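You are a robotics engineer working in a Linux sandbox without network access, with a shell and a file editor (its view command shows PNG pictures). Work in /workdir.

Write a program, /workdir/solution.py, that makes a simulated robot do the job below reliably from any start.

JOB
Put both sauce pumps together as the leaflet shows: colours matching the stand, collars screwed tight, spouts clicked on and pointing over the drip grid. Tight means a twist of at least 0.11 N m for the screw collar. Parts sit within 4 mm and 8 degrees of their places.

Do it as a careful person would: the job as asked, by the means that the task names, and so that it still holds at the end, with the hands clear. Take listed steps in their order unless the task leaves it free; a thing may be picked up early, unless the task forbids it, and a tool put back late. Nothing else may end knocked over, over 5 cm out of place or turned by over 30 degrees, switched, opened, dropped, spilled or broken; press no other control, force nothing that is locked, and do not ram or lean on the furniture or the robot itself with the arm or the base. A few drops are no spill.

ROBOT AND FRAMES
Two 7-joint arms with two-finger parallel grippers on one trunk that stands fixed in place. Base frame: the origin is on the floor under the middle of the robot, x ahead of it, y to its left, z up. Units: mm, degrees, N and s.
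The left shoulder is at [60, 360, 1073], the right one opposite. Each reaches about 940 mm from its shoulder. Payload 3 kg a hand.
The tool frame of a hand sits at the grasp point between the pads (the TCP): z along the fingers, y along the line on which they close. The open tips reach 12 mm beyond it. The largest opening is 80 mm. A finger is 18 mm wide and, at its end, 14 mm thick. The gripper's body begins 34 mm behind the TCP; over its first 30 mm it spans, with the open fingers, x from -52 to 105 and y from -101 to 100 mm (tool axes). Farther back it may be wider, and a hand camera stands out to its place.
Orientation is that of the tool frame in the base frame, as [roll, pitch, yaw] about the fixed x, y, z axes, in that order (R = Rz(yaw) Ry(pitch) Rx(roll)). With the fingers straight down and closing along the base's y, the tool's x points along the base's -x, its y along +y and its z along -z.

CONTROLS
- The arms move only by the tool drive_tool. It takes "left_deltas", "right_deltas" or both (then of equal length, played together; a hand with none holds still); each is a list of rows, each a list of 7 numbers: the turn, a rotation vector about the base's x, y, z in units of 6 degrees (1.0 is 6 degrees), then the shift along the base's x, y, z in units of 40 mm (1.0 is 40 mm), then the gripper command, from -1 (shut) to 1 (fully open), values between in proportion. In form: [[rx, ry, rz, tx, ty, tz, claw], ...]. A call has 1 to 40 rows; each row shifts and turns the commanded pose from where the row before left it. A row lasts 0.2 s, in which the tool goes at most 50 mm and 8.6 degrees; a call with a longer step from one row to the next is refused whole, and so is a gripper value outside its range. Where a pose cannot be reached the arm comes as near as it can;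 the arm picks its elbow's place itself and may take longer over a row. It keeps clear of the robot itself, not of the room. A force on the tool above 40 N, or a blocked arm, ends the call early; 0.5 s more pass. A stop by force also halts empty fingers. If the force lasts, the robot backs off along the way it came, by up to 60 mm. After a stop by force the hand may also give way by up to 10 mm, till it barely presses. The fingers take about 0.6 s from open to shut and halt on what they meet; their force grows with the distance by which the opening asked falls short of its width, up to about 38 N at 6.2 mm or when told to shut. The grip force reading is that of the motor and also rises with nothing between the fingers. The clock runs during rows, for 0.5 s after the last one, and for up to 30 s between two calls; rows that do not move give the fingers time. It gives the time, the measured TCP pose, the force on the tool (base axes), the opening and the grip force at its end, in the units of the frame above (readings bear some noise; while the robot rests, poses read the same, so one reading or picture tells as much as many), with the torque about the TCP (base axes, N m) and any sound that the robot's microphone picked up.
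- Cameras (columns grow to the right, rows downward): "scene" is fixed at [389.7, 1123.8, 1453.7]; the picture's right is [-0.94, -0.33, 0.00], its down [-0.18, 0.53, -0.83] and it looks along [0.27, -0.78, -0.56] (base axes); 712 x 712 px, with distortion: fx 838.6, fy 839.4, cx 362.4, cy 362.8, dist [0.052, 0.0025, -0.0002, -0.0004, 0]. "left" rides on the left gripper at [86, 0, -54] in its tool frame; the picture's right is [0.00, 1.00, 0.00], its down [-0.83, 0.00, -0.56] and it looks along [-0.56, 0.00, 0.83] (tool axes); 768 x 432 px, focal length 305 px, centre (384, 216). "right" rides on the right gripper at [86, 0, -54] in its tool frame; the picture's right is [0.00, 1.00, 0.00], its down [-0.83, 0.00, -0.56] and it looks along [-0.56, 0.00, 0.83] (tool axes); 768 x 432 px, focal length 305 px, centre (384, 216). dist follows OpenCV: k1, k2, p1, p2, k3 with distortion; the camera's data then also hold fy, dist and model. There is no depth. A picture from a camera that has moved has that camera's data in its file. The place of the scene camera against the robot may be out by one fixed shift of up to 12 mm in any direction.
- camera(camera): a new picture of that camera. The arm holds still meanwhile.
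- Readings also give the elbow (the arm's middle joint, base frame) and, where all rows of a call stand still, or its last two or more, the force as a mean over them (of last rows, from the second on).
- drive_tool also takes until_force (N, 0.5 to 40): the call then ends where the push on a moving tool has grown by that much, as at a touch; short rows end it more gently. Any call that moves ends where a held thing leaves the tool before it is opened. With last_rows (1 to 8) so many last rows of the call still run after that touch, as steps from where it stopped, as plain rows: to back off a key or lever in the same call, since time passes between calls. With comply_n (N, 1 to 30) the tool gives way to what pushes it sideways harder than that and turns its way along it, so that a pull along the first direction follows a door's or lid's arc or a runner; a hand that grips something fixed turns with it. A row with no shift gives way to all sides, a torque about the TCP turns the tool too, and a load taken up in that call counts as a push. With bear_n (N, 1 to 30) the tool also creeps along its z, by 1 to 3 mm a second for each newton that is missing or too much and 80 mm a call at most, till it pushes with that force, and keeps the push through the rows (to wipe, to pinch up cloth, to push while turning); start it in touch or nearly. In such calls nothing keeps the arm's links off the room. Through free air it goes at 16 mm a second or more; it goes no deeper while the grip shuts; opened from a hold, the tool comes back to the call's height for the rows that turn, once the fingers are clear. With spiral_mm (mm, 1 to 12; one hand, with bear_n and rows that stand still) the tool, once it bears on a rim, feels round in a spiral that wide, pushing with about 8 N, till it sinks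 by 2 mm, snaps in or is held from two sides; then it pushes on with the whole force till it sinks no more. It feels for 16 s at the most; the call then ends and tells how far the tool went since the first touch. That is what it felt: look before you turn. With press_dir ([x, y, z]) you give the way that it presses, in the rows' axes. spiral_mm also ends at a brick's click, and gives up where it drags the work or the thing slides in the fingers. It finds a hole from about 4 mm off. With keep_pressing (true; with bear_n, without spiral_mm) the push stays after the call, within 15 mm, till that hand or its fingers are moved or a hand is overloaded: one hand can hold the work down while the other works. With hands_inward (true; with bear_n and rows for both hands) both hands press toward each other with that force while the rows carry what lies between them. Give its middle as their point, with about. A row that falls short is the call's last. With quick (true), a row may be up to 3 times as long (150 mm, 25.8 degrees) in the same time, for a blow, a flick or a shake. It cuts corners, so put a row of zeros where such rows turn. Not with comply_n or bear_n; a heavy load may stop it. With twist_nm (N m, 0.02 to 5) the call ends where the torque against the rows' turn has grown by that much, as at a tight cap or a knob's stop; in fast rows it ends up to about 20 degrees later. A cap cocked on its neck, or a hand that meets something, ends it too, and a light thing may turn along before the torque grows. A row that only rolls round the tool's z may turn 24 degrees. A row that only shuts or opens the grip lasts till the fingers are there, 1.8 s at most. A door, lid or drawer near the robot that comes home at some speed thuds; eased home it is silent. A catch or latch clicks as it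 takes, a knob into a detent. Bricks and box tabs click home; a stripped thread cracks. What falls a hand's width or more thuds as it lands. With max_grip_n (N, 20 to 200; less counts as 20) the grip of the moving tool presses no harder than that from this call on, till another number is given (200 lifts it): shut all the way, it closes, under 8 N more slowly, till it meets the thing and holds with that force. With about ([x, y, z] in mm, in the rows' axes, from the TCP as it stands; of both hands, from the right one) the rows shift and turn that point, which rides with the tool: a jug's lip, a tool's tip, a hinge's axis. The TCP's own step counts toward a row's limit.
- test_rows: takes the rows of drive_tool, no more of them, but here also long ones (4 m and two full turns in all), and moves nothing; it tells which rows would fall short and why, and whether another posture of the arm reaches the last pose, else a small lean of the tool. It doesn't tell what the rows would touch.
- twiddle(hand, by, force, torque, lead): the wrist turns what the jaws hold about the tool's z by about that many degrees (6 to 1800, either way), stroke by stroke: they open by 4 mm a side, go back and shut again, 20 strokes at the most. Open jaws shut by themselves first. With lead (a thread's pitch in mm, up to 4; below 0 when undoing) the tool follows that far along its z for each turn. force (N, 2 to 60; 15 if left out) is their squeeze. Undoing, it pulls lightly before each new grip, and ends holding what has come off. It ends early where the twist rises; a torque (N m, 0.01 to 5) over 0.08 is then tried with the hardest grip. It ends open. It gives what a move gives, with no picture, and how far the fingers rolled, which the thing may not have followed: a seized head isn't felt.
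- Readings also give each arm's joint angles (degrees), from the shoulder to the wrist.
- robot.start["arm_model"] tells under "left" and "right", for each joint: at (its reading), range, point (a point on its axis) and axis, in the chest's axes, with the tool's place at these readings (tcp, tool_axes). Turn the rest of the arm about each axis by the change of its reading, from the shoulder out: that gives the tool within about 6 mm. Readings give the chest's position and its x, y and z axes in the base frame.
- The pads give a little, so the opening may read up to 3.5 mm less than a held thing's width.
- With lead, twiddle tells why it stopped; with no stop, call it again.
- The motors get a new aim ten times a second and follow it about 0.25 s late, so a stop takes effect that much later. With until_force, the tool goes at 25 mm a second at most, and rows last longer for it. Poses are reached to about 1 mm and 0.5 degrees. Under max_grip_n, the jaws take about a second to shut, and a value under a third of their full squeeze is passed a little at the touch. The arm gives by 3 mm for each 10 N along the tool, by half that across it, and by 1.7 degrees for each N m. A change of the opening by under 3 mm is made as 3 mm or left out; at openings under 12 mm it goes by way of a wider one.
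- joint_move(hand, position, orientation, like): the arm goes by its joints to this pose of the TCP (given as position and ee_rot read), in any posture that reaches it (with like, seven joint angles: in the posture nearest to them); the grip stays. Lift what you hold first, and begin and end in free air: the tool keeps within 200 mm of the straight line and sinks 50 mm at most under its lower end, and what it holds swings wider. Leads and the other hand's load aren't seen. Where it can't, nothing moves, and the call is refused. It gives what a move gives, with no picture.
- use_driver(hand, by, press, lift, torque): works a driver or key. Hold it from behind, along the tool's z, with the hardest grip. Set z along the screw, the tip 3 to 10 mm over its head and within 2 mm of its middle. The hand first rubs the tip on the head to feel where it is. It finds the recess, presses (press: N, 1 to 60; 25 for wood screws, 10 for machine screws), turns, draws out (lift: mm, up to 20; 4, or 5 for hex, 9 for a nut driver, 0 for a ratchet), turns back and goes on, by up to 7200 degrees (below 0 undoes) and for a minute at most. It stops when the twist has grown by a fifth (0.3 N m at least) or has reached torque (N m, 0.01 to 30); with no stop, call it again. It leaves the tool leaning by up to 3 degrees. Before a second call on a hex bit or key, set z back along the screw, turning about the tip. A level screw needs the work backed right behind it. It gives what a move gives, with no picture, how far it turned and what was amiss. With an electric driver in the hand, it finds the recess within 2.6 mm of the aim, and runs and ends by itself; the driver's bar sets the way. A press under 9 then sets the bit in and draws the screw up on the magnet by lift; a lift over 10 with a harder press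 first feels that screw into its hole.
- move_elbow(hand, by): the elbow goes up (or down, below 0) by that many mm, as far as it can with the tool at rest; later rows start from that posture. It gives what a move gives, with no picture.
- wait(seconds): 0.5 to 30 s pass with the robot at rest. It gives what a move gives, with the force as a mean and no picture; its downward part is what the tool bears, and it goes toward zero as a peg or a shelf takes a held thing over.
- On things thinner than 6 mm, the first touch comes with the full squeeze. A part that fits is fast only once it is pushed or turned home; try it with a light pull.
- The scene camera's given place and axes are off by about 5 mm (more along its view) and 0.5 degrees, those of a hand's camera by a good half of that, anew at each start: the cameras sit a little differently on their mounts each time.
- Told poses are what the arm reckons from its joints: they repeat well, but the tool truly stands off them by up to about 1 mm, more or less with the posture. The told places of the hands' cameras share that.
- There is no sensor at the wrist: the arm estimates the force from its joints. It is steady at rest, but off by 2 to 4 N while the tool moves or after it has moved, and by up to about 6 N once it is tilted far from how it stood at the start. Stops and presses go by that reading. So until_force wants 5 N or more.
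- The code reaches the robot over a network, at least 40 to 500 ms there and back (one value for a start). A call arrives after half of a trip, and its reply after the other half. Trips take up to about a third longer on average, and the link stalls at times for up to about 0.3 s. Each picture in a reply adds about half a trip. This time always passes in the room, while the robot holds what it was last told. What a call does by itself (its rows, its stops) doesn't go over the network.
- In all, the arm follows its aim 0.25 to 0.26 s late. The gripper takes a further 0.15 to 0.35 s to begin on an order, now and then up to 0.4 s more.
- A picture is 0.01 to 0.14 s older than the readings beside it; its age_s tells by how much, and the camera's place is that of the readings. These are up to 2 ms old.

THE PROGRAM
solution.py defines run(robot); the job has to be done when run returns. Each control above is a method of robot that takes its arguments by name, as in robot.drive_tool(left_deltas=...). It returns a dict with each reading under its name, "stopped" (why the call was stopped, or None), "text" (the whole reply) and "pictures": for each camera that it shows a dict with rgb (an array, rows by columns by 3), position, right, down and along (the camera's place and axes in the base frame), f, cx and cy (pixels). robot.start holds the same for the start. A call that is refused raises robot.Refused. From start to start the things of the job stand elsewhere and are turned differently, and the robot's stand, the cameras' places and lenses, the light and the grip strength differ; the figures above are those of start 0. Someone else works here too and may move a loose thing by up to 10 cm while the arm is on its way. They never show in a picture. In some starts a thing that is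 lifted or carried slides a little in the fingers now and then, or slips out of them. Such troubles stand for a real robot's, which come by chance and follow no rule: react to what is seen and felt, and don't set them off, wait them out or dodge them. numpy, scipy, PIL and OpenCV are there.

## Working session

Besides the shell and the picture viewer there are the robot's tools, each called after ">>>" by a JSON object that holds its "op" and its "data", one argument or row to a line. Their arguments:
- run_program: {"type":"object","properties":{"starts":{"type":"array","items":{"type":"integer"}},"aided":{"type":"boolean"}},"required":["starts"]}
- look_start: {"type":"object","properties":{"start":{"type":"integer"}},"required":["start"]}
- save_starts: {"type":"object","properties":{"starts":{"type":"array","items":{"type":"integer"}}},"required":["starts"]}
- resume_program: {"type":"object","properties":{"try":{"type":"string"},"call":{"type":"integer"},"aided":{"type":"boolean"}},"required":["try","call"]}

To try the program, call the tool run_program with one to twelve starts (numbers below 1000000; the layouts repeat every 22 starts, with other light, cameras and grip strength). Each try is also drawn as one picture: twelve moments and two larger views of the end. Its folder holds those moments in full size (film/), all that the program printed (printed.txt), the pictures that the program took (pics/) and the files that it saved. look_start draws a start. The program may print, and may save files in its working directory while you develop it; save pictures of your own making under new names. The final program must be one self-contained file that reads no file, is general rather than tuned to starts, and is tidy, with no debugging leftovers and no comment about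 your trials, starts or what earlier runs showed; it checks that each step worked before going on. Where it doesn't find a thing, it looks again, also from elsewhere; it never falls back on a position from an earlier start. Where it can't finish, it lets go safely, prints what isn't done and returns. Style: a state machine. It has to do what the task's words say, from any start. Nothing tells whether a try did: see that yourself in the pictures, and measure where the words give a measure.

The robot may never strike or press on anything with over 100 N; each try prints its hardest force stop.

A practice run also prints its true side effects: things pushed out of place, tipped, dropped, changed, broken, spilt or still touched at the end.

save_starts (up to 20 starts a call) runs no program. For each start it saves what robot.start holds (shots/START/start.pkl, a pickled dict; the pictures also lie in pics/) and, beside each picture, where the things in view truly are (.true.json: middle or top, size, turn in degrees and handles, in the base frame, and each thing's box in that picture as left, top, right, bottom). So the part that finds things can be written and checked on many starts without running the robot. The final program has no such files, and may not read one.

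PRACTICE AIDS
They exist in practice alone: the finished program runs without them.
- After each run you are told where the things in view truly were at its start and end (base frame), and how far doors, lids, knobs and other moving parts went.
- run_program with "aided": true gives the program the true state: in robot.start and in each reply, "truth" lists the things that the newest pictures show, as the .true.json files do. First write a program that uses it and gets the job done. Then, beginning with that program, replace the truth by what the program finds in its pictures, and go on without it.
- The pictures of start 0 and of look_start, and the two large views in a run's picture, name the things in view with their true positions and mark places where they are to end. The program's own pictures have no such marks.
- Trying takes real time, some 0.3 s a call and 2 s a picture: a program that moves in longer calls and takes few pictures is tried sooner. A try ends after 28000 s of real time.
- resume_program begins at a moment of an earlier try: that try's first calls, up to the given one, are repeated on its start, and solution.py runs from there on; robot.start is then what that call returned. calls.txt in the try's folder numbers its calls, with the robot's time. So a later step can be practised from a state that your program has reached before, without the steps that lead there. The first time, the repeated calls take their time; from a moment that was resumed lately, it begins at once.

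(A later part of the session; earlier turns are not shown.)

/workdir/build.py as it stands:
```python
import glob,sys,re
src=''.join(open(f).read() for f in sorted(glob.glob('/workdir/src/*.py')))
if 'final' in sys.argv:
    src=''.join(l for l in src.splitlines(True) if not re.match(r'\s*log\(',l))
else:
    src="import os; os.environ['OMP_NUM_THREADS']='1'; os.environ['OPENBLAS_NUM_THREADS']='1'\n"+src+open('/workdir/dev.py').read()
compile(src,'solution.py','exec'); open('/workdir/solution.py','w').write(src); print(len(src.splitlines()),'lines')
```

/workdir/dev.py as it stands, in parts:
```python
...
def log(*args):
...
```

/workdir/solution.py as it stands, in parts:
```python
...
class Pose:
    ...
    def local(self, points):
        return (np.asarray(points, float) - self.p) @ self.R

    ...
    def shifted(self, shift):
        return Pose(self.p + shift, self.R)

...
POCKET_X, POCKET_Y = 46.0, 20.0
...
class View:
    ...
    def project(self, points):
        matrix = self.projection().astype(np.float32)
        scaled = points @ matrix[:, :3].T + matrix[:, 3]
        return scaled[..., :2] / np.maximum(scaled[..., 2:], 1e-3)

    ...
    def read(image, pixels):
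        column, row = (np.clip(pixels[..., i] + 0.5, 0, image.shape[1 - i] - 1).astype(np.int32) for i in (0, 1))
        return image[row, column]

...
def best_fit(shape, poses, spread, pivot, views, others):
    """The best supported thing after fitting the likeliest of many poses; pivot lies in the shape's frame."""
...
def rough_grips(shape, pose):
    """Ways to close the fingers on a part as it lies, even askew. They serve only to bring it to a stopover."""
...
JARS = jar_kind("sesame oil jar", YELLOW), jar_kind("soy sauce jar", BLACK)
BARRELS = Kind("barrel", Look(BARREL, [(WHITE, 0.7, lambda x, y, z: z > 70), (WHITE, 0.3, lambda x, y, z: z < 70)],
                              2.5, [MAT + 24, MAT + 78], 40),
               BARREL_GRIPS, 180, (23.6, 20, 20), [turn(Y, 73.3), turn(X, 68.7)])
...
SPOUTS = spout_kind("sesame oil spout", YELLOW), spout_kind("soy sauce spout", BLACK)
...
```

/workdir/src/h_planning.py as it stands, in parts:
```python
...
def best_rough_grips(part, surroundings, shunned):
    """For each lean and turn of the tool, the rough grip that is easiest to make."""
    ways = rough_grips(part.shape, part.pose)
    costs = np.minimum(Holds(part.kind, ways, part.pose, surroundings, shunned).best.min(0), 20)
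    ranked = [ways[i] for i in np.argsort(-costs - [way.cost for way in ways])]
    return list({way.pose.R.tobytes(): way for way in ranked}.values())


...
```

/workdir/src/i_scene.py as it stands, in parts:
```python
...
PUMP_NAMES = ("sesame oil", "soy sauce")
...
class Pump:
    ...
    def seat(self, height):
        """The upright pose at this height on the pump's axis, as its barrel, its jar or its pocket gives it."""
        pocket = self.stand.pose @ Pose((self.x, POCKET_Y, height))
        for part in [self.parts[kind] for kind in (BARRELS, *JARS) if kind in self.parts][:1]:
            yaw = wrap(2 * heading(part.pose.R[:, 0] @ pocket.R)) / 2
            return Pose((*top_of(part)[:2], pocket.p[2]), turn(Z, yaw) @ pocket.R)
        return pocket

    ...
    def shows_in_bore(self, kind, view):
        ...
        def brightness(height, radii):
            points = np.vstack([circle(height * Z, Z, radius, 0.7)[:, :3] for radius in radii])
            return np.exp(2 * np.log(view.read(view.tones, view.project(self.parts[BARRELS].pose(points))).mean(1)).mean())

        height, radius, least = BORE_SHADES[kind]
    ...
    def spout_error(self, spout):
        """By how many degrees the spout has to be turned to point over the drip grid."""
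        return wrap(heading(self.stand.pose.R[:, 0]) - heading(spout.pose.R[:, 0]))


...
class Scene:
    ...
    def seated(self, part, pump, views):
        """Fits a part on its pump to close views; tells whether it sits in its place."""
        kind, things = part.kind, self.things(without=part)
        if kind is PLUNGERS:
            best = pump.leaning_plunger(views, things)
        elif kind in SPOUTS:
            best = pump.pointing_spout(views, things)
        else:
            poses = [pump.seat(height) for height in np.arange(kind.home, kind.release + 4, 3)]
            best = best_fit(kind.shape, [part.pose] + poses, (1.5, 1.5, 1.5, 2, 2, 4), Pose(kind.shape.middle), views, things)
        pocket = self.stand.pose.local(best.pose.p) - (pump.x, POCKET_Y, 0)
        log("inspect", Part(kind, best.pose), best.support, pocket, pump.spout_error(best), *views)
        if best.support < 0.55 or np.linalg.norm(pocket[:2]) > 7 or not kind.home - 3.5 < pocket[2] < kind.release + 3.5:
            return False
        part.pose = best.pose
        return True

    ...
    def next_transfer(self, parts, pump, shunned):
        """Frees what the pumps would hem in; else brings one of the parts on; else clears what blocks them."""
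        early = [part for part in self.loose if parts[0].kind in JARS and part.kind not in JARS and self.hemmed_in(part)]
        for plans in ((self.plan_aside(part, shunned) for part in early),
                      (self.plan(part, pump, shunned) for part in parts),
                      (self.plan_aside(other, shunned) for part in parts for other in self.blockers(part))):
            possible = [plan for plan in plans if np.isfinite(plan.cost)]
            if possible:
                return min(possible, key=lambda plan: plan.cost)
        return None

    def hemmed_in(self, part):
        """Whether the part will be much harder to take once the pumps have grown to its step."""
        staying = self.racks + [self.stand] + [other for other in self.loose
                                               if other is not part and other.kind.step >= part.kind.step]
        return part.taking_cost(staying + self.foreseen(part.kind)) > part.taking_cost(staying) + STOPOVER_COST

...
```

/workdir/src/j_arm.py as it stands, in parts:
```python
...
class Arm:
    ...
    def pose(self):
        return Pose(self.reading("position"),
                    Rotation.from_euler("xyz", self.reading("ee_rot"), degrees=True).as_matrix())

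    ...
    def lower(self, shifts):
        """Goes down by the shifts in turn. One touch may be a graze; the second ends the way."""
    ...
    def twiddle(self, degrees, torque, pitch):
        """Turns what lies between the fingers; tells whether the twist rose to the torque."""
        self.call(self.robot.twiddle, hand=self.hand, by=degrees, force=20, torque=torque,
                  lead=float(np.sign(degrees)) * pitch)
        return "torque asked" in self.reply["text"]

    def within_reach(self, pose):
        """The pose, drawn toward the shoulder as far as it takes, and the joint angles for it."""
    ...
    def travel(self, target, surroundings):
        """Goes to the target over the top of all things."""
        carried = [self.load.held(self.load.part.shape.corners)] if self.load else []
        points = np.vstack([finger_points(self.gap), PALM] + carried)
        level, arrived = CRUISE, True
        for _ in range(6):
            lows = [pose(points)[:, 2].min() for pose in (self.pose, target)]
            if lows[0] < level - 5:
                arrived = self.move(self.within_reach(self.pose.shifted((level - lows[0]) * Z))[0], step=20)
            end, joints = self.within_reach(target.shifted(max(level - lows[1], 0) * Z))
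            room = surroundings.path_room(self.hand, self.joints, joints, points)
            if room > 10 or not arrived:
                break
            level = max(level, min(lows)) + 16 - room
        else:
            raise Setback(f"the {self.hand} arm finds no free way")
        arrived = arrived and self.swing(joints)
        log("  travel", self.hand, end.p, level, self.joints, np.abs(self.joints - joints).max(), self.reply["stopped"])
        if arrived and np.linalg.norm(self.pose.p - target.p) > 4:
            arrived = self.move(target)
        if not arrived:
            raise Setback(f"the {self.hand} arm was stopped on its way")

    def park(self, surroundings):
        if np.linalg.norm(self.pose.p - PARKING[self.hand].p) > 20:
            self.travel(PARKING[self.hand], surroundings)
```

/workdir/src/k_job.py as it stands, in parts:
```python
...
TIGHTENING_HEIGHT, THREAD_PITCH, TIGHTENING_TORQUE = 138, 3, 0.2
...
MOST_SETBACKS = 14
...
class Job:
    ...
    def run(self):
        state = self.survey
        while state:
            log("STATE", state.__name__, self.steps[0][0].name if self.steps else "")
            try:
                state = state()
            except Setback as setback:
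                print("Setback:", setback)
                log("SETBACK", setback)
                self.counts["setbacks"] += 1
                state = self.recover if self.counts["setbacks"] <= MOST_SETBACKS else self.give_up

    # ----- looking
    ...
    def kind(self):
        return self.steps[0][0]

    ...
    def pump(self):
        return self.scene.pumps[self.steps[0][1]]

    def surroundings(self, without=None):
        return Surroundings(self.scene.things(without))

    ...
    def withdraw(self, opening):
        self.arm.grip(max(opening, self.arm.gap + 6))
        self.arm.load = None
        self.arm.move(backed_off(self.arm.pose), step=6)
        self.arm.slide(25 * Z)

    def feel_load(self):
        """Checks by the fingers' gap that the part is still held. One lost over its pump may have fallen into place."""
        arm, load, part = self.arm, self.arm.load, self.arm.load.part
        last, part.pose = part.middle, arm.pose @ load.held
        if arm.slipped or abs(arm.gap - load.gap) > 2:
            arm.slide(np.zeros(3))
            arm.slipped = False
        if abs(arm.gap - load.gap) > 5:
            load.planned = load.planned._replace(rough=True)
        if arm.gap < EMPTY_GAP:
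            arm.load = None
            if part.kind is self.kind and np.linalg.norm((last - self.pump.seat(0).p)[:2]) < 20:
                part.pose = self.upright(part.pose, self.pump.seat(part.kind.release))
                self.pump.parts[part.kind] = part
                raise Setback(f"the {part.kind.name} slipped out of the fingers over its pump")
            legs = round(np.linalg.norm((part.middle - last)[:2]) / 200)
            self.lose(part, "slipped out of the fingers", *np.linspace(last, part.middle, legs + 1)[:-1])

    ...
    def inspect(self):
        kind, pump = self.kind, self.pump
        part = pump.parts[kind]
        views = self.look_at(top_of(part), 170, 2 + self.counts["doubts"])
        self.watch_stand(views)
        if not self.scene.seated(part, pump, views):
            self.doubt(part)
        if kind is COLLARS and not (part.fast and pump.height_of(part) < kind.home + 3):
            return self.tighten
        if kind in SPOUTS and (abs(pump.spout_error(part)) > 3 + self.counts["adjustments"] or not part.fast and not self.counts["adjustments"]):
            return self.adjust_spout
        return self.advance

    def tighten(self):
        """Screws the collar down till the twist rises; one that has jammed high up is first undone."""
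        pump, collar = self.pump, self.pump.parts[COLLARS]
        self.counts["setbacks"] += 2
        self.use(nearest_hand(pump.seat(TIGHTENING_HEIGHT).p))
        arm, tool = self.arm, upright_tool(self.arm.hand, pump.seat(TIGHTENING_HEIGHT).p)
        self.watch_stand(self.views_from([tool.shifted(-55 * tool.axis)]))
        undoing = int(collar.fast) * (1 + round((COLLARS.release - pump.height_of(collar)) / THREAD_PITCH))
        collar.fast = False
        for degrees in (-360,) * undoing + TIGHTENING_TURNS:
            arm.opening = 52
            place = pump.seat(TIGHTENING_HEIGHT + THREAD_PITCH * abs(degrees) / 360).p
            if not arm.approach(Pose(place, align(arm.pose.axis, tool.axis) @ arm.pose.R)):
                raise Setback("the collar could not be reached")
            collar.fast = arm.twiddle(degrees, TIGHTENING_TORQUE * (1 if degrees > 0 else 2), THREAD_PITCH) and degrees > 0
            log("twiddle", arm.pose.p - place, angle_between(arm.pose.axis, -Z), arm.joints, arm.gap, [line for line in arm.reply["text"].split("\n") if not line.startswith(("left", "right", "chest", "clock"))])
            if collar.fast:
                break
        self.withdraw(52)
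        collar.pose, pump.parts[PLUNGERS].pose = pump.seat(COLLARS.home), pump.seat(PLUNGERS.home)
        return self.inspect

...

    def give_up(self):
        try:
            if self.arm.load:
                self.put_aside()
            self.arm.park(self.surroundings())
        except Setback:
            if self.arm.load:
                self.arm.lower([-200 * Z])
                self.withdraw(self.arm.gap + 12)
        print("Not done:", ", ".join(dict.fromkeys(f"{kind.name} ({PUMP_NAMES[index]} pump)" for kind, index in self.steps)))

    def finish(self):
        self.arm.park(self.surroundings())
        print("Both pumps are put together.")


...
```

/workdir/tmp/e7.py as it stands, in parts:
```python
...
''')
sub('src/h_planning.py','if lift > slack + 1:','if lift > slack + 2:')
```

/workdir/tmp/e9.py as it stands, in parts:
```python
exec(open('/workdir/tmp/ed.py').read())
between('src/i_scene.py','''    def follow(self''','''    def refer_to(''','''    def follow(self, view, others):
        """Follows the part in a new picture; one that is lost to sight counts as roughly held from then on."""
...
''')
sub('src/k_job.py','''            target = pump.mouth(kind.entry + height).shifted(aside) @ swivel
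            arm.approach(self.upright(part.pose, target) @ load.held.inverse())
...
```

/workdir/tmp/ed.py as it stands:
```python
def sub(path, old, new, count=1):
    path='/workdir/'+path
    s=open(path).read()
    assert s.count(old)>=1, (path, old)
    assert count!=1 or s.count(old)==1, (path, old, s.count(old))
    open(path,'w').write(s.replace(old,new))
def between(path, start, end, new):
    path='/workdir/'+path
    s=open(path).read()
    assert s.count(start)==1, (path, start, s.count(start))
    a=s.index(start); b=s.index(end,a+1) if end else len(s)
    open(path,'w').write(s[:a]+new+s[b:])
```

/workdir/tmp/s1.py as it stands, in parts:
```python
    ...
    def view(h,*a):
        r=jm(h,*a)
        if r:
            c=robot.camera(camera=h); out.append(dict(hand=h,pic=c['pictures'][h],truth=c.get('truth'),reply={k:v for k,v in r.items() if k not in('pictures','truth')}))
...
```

```bash
cd /workdir && cat src/a_head.py src/g_kinds.py dev.py tmp/ed.py tmp/lg.sh
```

```text
"""Assembles two sauce pumps on their stand with a two-armed robot."""
import collections
import itertools

import cv2
import numpy as np
from scipy import ndimage
from scipy.spatial.transform import Rotation

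X, Y, Z = np.eye(3)
HANDS = ("left", "right")


# --------------------------------------------------------------------------
# The gripper's bulk, and how each kind of part is held, rested and fitted
# --------------------------------------------------------------------------

WIDE_OPEN = 80.0
FINGER = np.array([(x, y, z) for x in (-9, 0, 9) for y, z in (
    (0, 12.4), (7, 12.4), (14, 12.4), (0, 2), (15, 2), (0, -9), (16, -9), (8, -20), (26, -20), (12, -32), (30, -30))])
PALM = np.vstack([grid((-20, -7, 7, 20), np.linspace(-102, 102, 13), [-34]),
                  grid(np.linspace(-20, 20, 9), [0], [-34]),
                  grid((-32, 32), np.linspace(-102, 102, 13), (-50, -70, -92, -115)),
                  grid((-52, -40), (-16, 0, 16), (-44, -64, -84)),
                  grid((70, 90, 108), (-13, 0, 13), (-45, -65, -85)),
                  grid((-25, 25), (-92, -65, 65, 92), (-125, -160)),
                  *[circle(z * Z, Z, 46, 24)[:, :3] for z in (-130, -160, -190, -220)]])
LINK_UNDERSIDE = np.vstack([-60 * Z, circle(-48 * Z, Z, 35, 20)[:, :3]])


def finger_points(gaps):
    finger = FINGER + np.asarray(gaps, float)[..., None, None] / 2 * Y
    return np.concatenate([finger, finger * (1, -1, 1)], -2)


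def tip_depth(tilt):
    """How far the fingertips reach under the TCP when the tool leans by so many degrees."""
    return 12.4 * abs(np.cos(np.radians(tilt))) + 9 * abs(np.sin(np.radians(tilt)))


Grip = collections.namedtuple("Grip", "pose width slack cost rough", defaults=[False])


def clear_of(shape, grip):
    return shape.distance(grip.pose(np.vstack([finger_points(grip.width + 4), PALM]))).min() > 0.6


def rough_grips(shape, pose):
    """Ways to close the fingers on a part as it lies, even askew. They serve only to bring it to a stopover."""
    filling = grid(*np.linspace(shape.corners.min(0), shape.corners.max(0), 24).T)
    filling = filling[shape.distance(filling) < 0.5]
    filling, found = np.vstack([RANDOM.permutation(filling)[:3000], shape.edges[:, :3]]), []
    for yaw, tilt in grid(range(0, 360, 15), (-20, -10, 0, 15, 30, 45)):
        rotation = pose.R.T @ turn(Z, yaw) @ turn(Y, tilt) @ DOWN
        for core in np.vstack([solid.cores() for solid in shape.outlined]):
            x, y, z = ((filling - core) @ rotation).T
            between, ahead = y[(np.abs(x) < 10) & (z < 11)], y[(np.abs(x) < 4) & (np.abs(z) < 4)]
            if len(ahead) and np.ptp(between) < WIDE_OPEN - 7:
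                place = core + rotation @ (0, (between.min() + between.max()) / 2, -2)
                cost = 1 + np.ptp(between) / 8 - np.ptp(ahead) / 8 + np.linalg.norm(core - filling.mean(0)) / 30
                found.append(Grip(Pose(place, rotation), np.ptp(between), 6.5, cost, True))
    return [grip for grip in found if clear_of(shape, grip)]


def grips(width, spins, tilts, spot, slack, cost=0.0, rolls=(0,)):
    """Grips that lean either way from a part's axis, and still hold if they are made higher by the slack.

    For each tilt, spot gives the TCP's offset from the axis toward the hand, and its height."""
    found = []
    for spin, tilt, side, roll in itertools.product(spins, tilts, (1, -1), rolls):
        aside, height = spot(tilt)
        if side > 0 or tilt or aside:
            pose = Pose((side * aside, 0, height), turn(X, roll) @ turn(Y, side * tilt) @ DOWN)
            found.append(Grip(Pose(rotation=turn(Z, spin)) @ pose, width, slack, cost))
    return found


def rod_grips(width, spins, tilts, height, axis_height, cost):
    """Grips on a thin rod that lies on the table, with the fingertips just clear of the table."""
    return grips(width, spins, tilts, lambda tilt: (tip_depth(90 - tilt) + 0.6 - axis_height, height(tilt)),
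                 min(axis_height - 3.5, 4), cost)


def ball_grips(offsets, tilts, cost, rolls):
    """Grips with the fingertips just clear of the table, as long as the ball's middle stays well inside the pads."""
    found = [grip for aside in offsets
             for grip in grips(14, [0], tilts, lambda tilt: (aside, 0.6 + tip_depth(tilt)), 0, cost, rolls)]
    found = [grip._replace(slack=min(9.3 - grip.pose.local(BALL.middle)[2], 3)) for grip in found]
    return [grip for grip in found if grip.slack > 0.3]


JAR_GRIPS = [grip for width, spin, half, cost in ((56, 90, 35, 0), (70, 0, 28, 0.4)) for grip in (
    grips(width, [spin], (0, 10, 20, 30), lambda tilt: (0, 74), 6, cost)
    + grips(width, [spin], (30, 37, 45), lambda tilt: (0.35 * half, 78), 4, cost + 0.2)
    + grips(width, [spin], (37, 45, 52, 60, 68, 75, 82), lambda tilt: (half - 11, 80), 2, cost + 0.6)
    + grips(width, [spin], (52, 60, 68, 75, 82), lambda tilt: (half - 4, 81), 2, cost + 2))]
BARREL_GRIPS = (grips(26, range(0, 180, 10), range(0, 91, 15), lambda tilt: (0, 89.5 + tip_depth(tilt)), 4)
                + grips(26.4, (-20, -10, 0, 10, 20, 75, 90, 105), range(60, 136, 15), lambda tilt: (3, 46), 6, 0.2)
                + rod_grips(9, (-6, 0, 6, 90), (82, 90, 97, 105, 120, 135), lambda tilt: 15, 8.5, 1)
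                + rod_grips(9, (-6, 0, 6, 90), (82, 90, 97, 105, 120, 135), lambda tilt: 6, 6.5, 1.5)
                + grips(70, [0], range(45, 136, 15), lambda tilt: (16, 83), 8, 1)
                + grips(56, [90], range(45, 136, 15), lambda tilt: (22, 83), 8, 1))
BALL_GRIPS = (ball_grips([0], (0, 10, 20, 30, 45), 0, [0]) + ball_grips([-5.5], (5, 12, 20), 1, (-4, 0, 4))
              + ball_grips([0, 5.5], (5, 12, 20, 30, 45), 1, (-4, 0, 4)))
SPRING_GRIPS = (grips(15.2, [0], (0, 10, 20, 30, 45), lambda tilt: (0, 17 + tip_depth(tilt)), 6)
                + rod_grips(15.2, [0], (30, 45, 60, 75, 90), lambda tilt: 15 + tip_depth(tilt), 7.6, 0.3))
PLUNGER_GRIPS = (grips(9.7, [0], (0, 10, 20, 30, 45), lambda tilt: (0, 52), 10)
                 + rod_grips(9.7, [0], (45, 60, 75, 90), lambda tilt: 48, 5.8, 0.3)
                 + rod_grips(16.6, [0], (60, 75, 90, 105, 120, 135), lambda tilt: 8, 8.3, 0.5))
COLLAR_GRIPS = (grips(36.6, [0], (0, 7, 15, 30), lambda tilt: (0, 5 + tip_depth(tilt)), 5)
                + grips(36.6, [0], (15, 30, 45, 60), lambda tilt: (0, 1.5 + tip_depth(tilt)), 5, 0.3)
                + grips(36.6, [0], (120, 135, 150, 180), lambda tilt: (0, 17.2 - tip_depth(tilt)), 5, 0.3))
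SPOUT_GRIPS = (grips(28, (-120, -105, -90, -75, -60, 60, 75, 90, 105, 120), (0, 10, 20, 30, 45),
                     lambda tilt: (0, 2 + tip_depth(tilt)), 10)
               + grips(28, (-9, 9, 171, 189), (40, 45, 52, 60), lambda tilt: (8, 3), 3, 1)
               + grips(28, (-9, 9, 171, 189), (120, 135), lambda tilt: (9, 0), 3, 1))


class Kind:
    """A kind of part. The heights over the table are those at which its foot meets the pump, is let go, and ends."""

    def __init__(self, name, look, ways, period, heights, rests, hidden=False, reversible=False):
        self.name, self.look, self.shape, self.period = name, look, look.shape, period
        self.entry, self.release, self.home = heights
        self.rests, self.hidden = rests, hidden
        self.grips = [grip for grip in ways if clear_of(self.shape, grip)]
        self.symmetries = [Pose(rotation=turn(Z, angle)) for angle in range(0, 360, period or 5)]
        if reversible:
            self.symmetries += [pose.turned(turn(X, 180), self.shape.middle) for pose in self.symmetries]
        self.swivels = range(0, 360 if period == 360 else 1, 45)

    @property
    def step(self):
        return [self in step for step in LEAFLET_STEPS].index(True)


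def jar_kind(name, colours):
    look = Look(JAR, [(colours, 1, None)], 3.5, [MAT + 42], 80, doubles=[swivels(JAR.middle, X, 180)])
    return Kind(name, look, JAR_GRIPS, 180, (50, 8, 8), [np.eye(3), turn(X, 90), turn(Y, 90)])


def spout_kind(name, colours):
    doubles = [swivels(11 * Z, axis, step) for axis, step in ((Z, 5), (unit((0, -45, 4.8)), 15), (Y, 180))]
    look = Look(SPOUT, [(colours, 0.6, lambda x, y, z: y > -14), (colours, 0.4, lambda x, y, z: y < -18)],
                2, [MAT, MAT + 8], 30, doubles=doubles)
    return Kind(name, look, SPOUT_GRIPS, 360, (167.5, 158.3, 157),
                [np.eye(3), turn(X, 9) @ turn(Y, 90), turn(X, 9) @ turn(Y, -90)])


JARS = jar_kind("sesame oil jar", YELLOW), jar_kind("soy sauce jar", BLACK)
BARRELS = Kind("barrel", Look(BARREL, [(WHITE, 0.7, lambda x, y, z: z > 70), (WHITE, 0.3, lambda x, y, z: z < 70)],
                              2.5, [MAT + 24, MAT + 78], 40),
               BARREL_GRIPS, 180, (23.6, 20, 20), [turn(Y, 73.3), turn(X, 68.7)])
BALLS = Kind("ball", Look(BALL, [(CHROME, 1, None)], 2.5, [TABLE + 7, MAT + 7], 30),
             BALL_GRIPS, 0, (126.5, 126.5, 57), [np.eye(3)], hidden=True)
SPRINGS = Kind("spring", Look(SPRING, [(CHROME, 1, None)], 2, [MAT, MAT + 12]),
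               SPRING_GRIPS, 0, (126, 112, 71), [np.eye(3), turn(Y, -90)], hidden=True, reversible=True)
PLUNGERS = Kind("plunger", Look(PLUNGER, [(paint(green=1, dark=0), 0.7, lambda x, y, z: z < 16),
                                          (CHROME, 0.3, lambda x, y, z: z > 18)], 2, [MAT, MAT + 8], 30),
                PLUNGER_GRIPS, 0, (126, 104.3, 104.3), [np.eye(3), turn(Y, -94.3)])
COLLARS = Kind("collar", Look(COLLAR, [(STEEL, 1, None)], 2.5, [MAT, MAT + 8],
                              doubles=[swivels(COLLAR.middle, X, 180)]),
               COLLAR_GRIPS, 0, (167.5, 121.5, 112), [np.eye(3), turn(Y, -90)])
SPOUTS = spout_kind("sesame oil spout", YELLOW), spout_kind("soy sauce spout", BLACK)
LEAFLET_STEPS = [JARS, (BARRELS,) * 2, (BALLS,) * 2, (SPRINGS,) * 2, (PLUNGERS,) * 2, (COLLARS,) * 2, SPOUTS]
SEARCH_ORDER = [*JARS, BARRELS, *SPOUTS, COLLARS, PLUNGERS, SPRINGS, BALLS]

RACK_LOOK = Look(RACKS[0], [(paint(teal=1, dark=0, grey=0, light=0, orange=0, green=0), 1, None)], 8, [MAT], 100, False)
STAND_LOOK = Look(STAND, [(STEEL, 0.85, lambda x, y, z: (z > 44) & (y > -18) | (y < -32)),
                          (YELLOW, 0.15, lambda x, y, z: (z > 47) & (y < -21) & (x < -12) & (x > -80))],
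                  4, [TABLE + 48], 80, False)


# ---- development hooks (not in the final build)
import os, pickle, time, traceback
cv2.setNumThreads(1)
np.set_printoptions(precision=1, suppress=True, linewidth=200)
DEV = dict(job=None, truth=[], n=0, clock=0, pics=0)
_view_init = View.__init__
def _init(self, picture, *a):
    _view_init(self, picture, *a); self.jpg = cv2.imencode('.jpg', picture['rgb'][..., ::-1], [1, 92])[1]; self.number = DEV['pics']; self.truth = DEV['truth']
View.__init__ = _init

def _part(p):
    s = f"{p.kind.name}@{p.middle} T{angle_between(p.pose.axis, Z):.1f}"
    c = [t for t in DEV['truth'] or [] if p.kind.name in t['name']]
    if c:
        t = min(c, key=lambda t: np.linalg.norm(t['centre'] - p.middle))
        s += f" err{p.middle - t['centre']} T{t['tilt']}"
    return s

def _overlay(v):
    job = DEV['job']; things = job.scene.things()
    held = job.arm.load and job.arm.load.held
    if held: things = things + [job.arm.load.part]
    im = cv2.resize(cv2.imdecode(v.jpg, 1), None, fx=2, fy=2, interpolation=cv2.INTER_CUBIC); c = v.camera
    for t in things:
        e = t.pose(t.shape.outline(t.pose.local(c.p))[:, :3]); e = e[v.visible(e, [o for o in things if o is not t])]
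        for u in ((v.pixels(c.local(e)) + .5) * 2).astype(int): cv2.circle(im, (int(u[0]), int(u[1])), 1, (255, 255, 0), -1)
    os.makedirs('ov', exist_ok=True); cv2.imwrite(f'ov/{v.number:03d}.jpg', im, [1, 80])
    pickle.dump(dict(things=[(getattr(getattr(t, 'kind', None), 'name', None) or ('stand' if t.shape is STAND else 'leaflet' if t.shape is LEAFLET else f'rack{RACKS.index(t.shape)}'), t.pose.p, t.pose.R) for t in things],
                     mount=(v.mount.pose.p, v.mount.pose.R), tool=(v.tool.p, v.tool.R), told=(v.told.p, v.told.R), f=v.focus, c=v.centre, gap=v.gap, truth=v.truth, rgb=v.jpg,
                     held=held and (held.p, held.R), table=job.scene.table), open(f'ov/{v.number:03d}.pkl', 'wb'))
    return f"<{v.number}>"

def log(*args):
    out = []
    for a in args:
        if isinstance(a, Part): out.append(_part(a))
        elif isinstance(a, View): out.append(_overlay(a))
        elif isinstance(a, (float, np.floating)): out.append(f"{a:.2f}")
        else: out.append(str(a))
    with open('log.txt', 'a') as f: f.write(f"{DEV['clock']:.0f} #{DEV['n']} " + ' '.join(out) + '\n')

class _Robot:
    def __init__(self, robot): self._r = robot; self.start = robot.start; self.Refused = robot.Refused
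    def __getattr__(self, name):
        def call(**k):
            r = getattr(self._r, name)(**k); DEV['n'] += 1; DEV['clock'] = r.get('clock', DEV['clock'])
            if name == 'camera': DEV['truth'] = r.get('truth'); DEV['pics'] += 1
            for line in r.get('text', '').split('\n'):
                if 'heard' in line: log('   >>', line)
            return r
        return call

def _dropping(job, chance):
    rng, done, pick = np.random.default_rng(int(job.arm.robot.start['left_position'][0] * 10 + job.arm.robot.start['right_position'][1] * 77) % 99991), set(), Job.pick
    def dropping_pick(self):
        _, part, hand, grip, tool, opening, stopover = self.transfer
        key = len(self.steps)
        if key in done or rng.random() > chance * (0.3 if part.kind in (BALLS, *JARS) else 1): done.add(key); return pick(self)
        done.add(key); self.use(hand); self.grasp(part, grip, tool, opening); arm = self.arm; rise = hover_rise(part.kind, part.pose)
        arm.slide(12 * Z, step=6); self.feel_load()
        if rng.random() < 0.6:
            arm.slide(rng.uniform(0, rise - 40) * Z, step=18); v = 14 * Z
        else:
            arm.slide((rise + 50) * Z, step=18); self.feel_load(); d = (self.pump.seat(0).p - part.middle) * (1, 1, 0); arm.slide(d * rng.uniform(0, 0.6), step=30); v = 10 * unit(d)
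        arm.opening = min(grip.width + 25, 80); arm.slide(4 * v, step=np.linalg.norm(v) + .1); arm.slide(60 * Z, step=20); arm.grip(0); log('DROPPED', arm.pose.p); self.feel_load()
        raise Setback('not dropped')
    Job.pick = dropping_pick

def run(robot):
    DEV['job'] = job = Job(_Robot(robot))
    if os.path.exists('/workdir/steps.txt'): job.steps = job.steps[:int(open('/workdir/steps.txt').read())]
    if os.path.exists('/workdir/drops.txt'): _dropping(job, float(open('/workdir/drops.txt').read()))
    try: job.run()
    except Exception:
        log(traceback.format_exc()); print(traceback.format_exc()[-600:])
    log('cpu', time.process_time())
def sub(path, old, new, count=1):
    path='/workdir/'+path
    s=open(path).read()
    assert s.count(old)>=1, (path, old)
    assert count!=1 or s.count(old)==1, (path, old, s.count(old))
    open(path,'w').write(s.replace(old,new))
def between(path, start, end, new):
    path='/workdir/'+path
    s=open(path).read()
    assert s.count(start)==1, (path, start, s.count(start))
    a=s.index(start); b=s.index(end,a+1) if end else len(s)
    open(path,'w').write(s[:a]+new+s[b:])
#!/bin/bash
# lg.sh run from to
cut -c1-200 /workdir/runs/$1/log.txt | grep -v "${4:-travel\|approach\|STATE\|refine\| aim }" | sed -e 's/stopped in row.*/STOP/' -e 's/  */ /g' -e 's/\[ /[/g' | awk -v a=${2:-0} -v b=${3:-99999} '$1>=a && $1<=b'
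```

```bash
cd /workdir && cat > tmp/e1.py <<'EOF'
exec(open('/workdir/tmp/ed.py').read())
sub('src/a_head.py', 'import collections\n', 'import collections\nimport contextlib\n')
sub('src/i_scene.py', '''            return np.exp(2 * np.log(view.read(view.tones, view.project(self.parts[BARRELS].pose(points))).mean(1)).mean())
''', '''            tones = view.read(view.tones, view.project(self.parts[BARRELS].pose(points)))
            return np.exp(2 * np.log(tones.mean(1)).mean())
''')
sub('src/i_scene.py', '''            poses = [pump.seat(height) for height in np.arange(kind.home, kind.release + 4, 3)]
            best = best_fit(kind.shape, [part.pose] + poses, (1.5, 1.5, 1.5, 2, 2, 4), Pose(kind.shape.middle), views, things)
        pocket = self.stand.pose.local(best.pose.p) - (pump.x, POCKET_Y, 0)
''', '''            poses = [part.pose] + [pump.seat(height) for height in np.arange(kind.home, kind.release + 4, 3)]
            best = best_fit(kind.shape, poses, (1.5, 1.5, 1.5, 2, 2, 4), Pose(kind.shape.middle), views, things)
        x, y, height = pocket = self.stand.pose.local(best.pose.p) - (pump.x, POCKET_Y, 0)
''')
sub('src/i_scene.py', '''        x, y, height = pocket = self.stand''', '''        x, y, height = self.stand''')
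sub('src/i_scene.py', 'best.support, pocket, pump.spout_error', 'best.support, np.array([x, y, height]), pump.spout_error')
sub('src/i_scene.py', '''np.linalg.norm(pocket[:2]) > 7 or not kind.home - 3.5 < pocket[2] < kind.release + 3.5:''', '''np.hypot(x, y) > 7 or not kind.home - 3.5 < height < kind.release + 3.5:''')
sub('src/i_scene.py', '''        early = [part for part in self.loose if parts[0].kind in JARS and part.kind not in JARS and self.hemmed_in(part)]
''', '''        early = [part for part in self.loose
                 if parts[0].kind in JARS and part.kind not in JARS and self.hemmed_in(part)]
''')
sub('src/k_job.py', '''        if kind in SPOUTS and (abs(pump.spout_error(part)) > 3 + self.counts["adjustments"] or not part.fast and not self.counts["adjustments"]):
            return self.adjust_spout
''', '''        tries = self.counts["adjustments"]
        if kind in SPOUTS and (abs(pump.spout_error(part)) > 3 + tries or not (part.fast or tries)):
            return self.adjust_spout
''')
sub('src/k_job.py', '''            collar.fast = arm.twiddle(degrees, TIGHTENING_TORQUE * (1 if degrees > 0 else 2), THREAD_PITCH) and degrees > 0
''', '''            torque = TIGHTENING_TORQUE if degrees > 0 else 2 * TIGHTENING_TORQUE
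            collar.fast = arm.twiddle(degrees, torque, THREAD_PITCH) and degrees > 0
''')
sub('src/k_job.py', '''        while state:
            log("STATE"''', '''        while state:
            if self.counts["setbacks"] > MOST_SETBACKS:
                state = self.give_up
            log("STATE"''')
sub('src/k_job.py', '''                state = self.recover if self.counts["setbacks"] <= MOST_SETBACKS else self.give_up
''', '''                state = self.recover
''')
between('src/k_job.py', '    def give_up(self):', '    def finish(self):', '''    def give_up(self):
        """Puts down what is held, on free ground if that can be reached, and tells what is left to do."""
        for let_go in (self.put_aside, self.set_down):
            with contextlib.suppress(Setback):
                if self.arm.load:
                    let_go()
        with contextlib.suppress(Setback):
            self.arm.park(self.surroundings())
        left = dict.fromkeys(f"{kind.name} ({PUMP_NAMES[index]} pump)" for kind, index in self.steps)
        print("Not done:", ", ".join(left) or "parking the arms")

''')
sub('src/k_job.py', '''    def feel_load(self):''', '''    def set_down(self):
        self.arm.lower([-200 * Z])
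        self.withdraw(self.arm.gap + 12)

    def feel_load(self):''')
sub('src/j_arm.py', 'for _ in range(6):', 'for _ in range(10):')
sub('src/j_arm.py', '''            end, joints = self.within_reach(target.shifted(max(level - lows[1], 0) * Z))
''', '''            _, joints = self.within_reach(target.shifted(max(level - lows[1], 0) * Z))
''')
sub('src/j_arm.py', 'self.hand, end.p, level', 'self.hand, self.pose.p, level')
sub('src/h_planning.py', '''    ways = rough_grips(part.shape, part.pose)
    costs''', '''    ways = rough_grips(part.shape, part.pose)
    if not ways:
        return []
    costs''')
EOF
python tmp/e1.py && python build.py final && awk 'length>120' solution.py && python -m pyflakes solution.py; python build.py
```

```text
2215 lines
2320 lines
python3.13: No module named pyflakes
```

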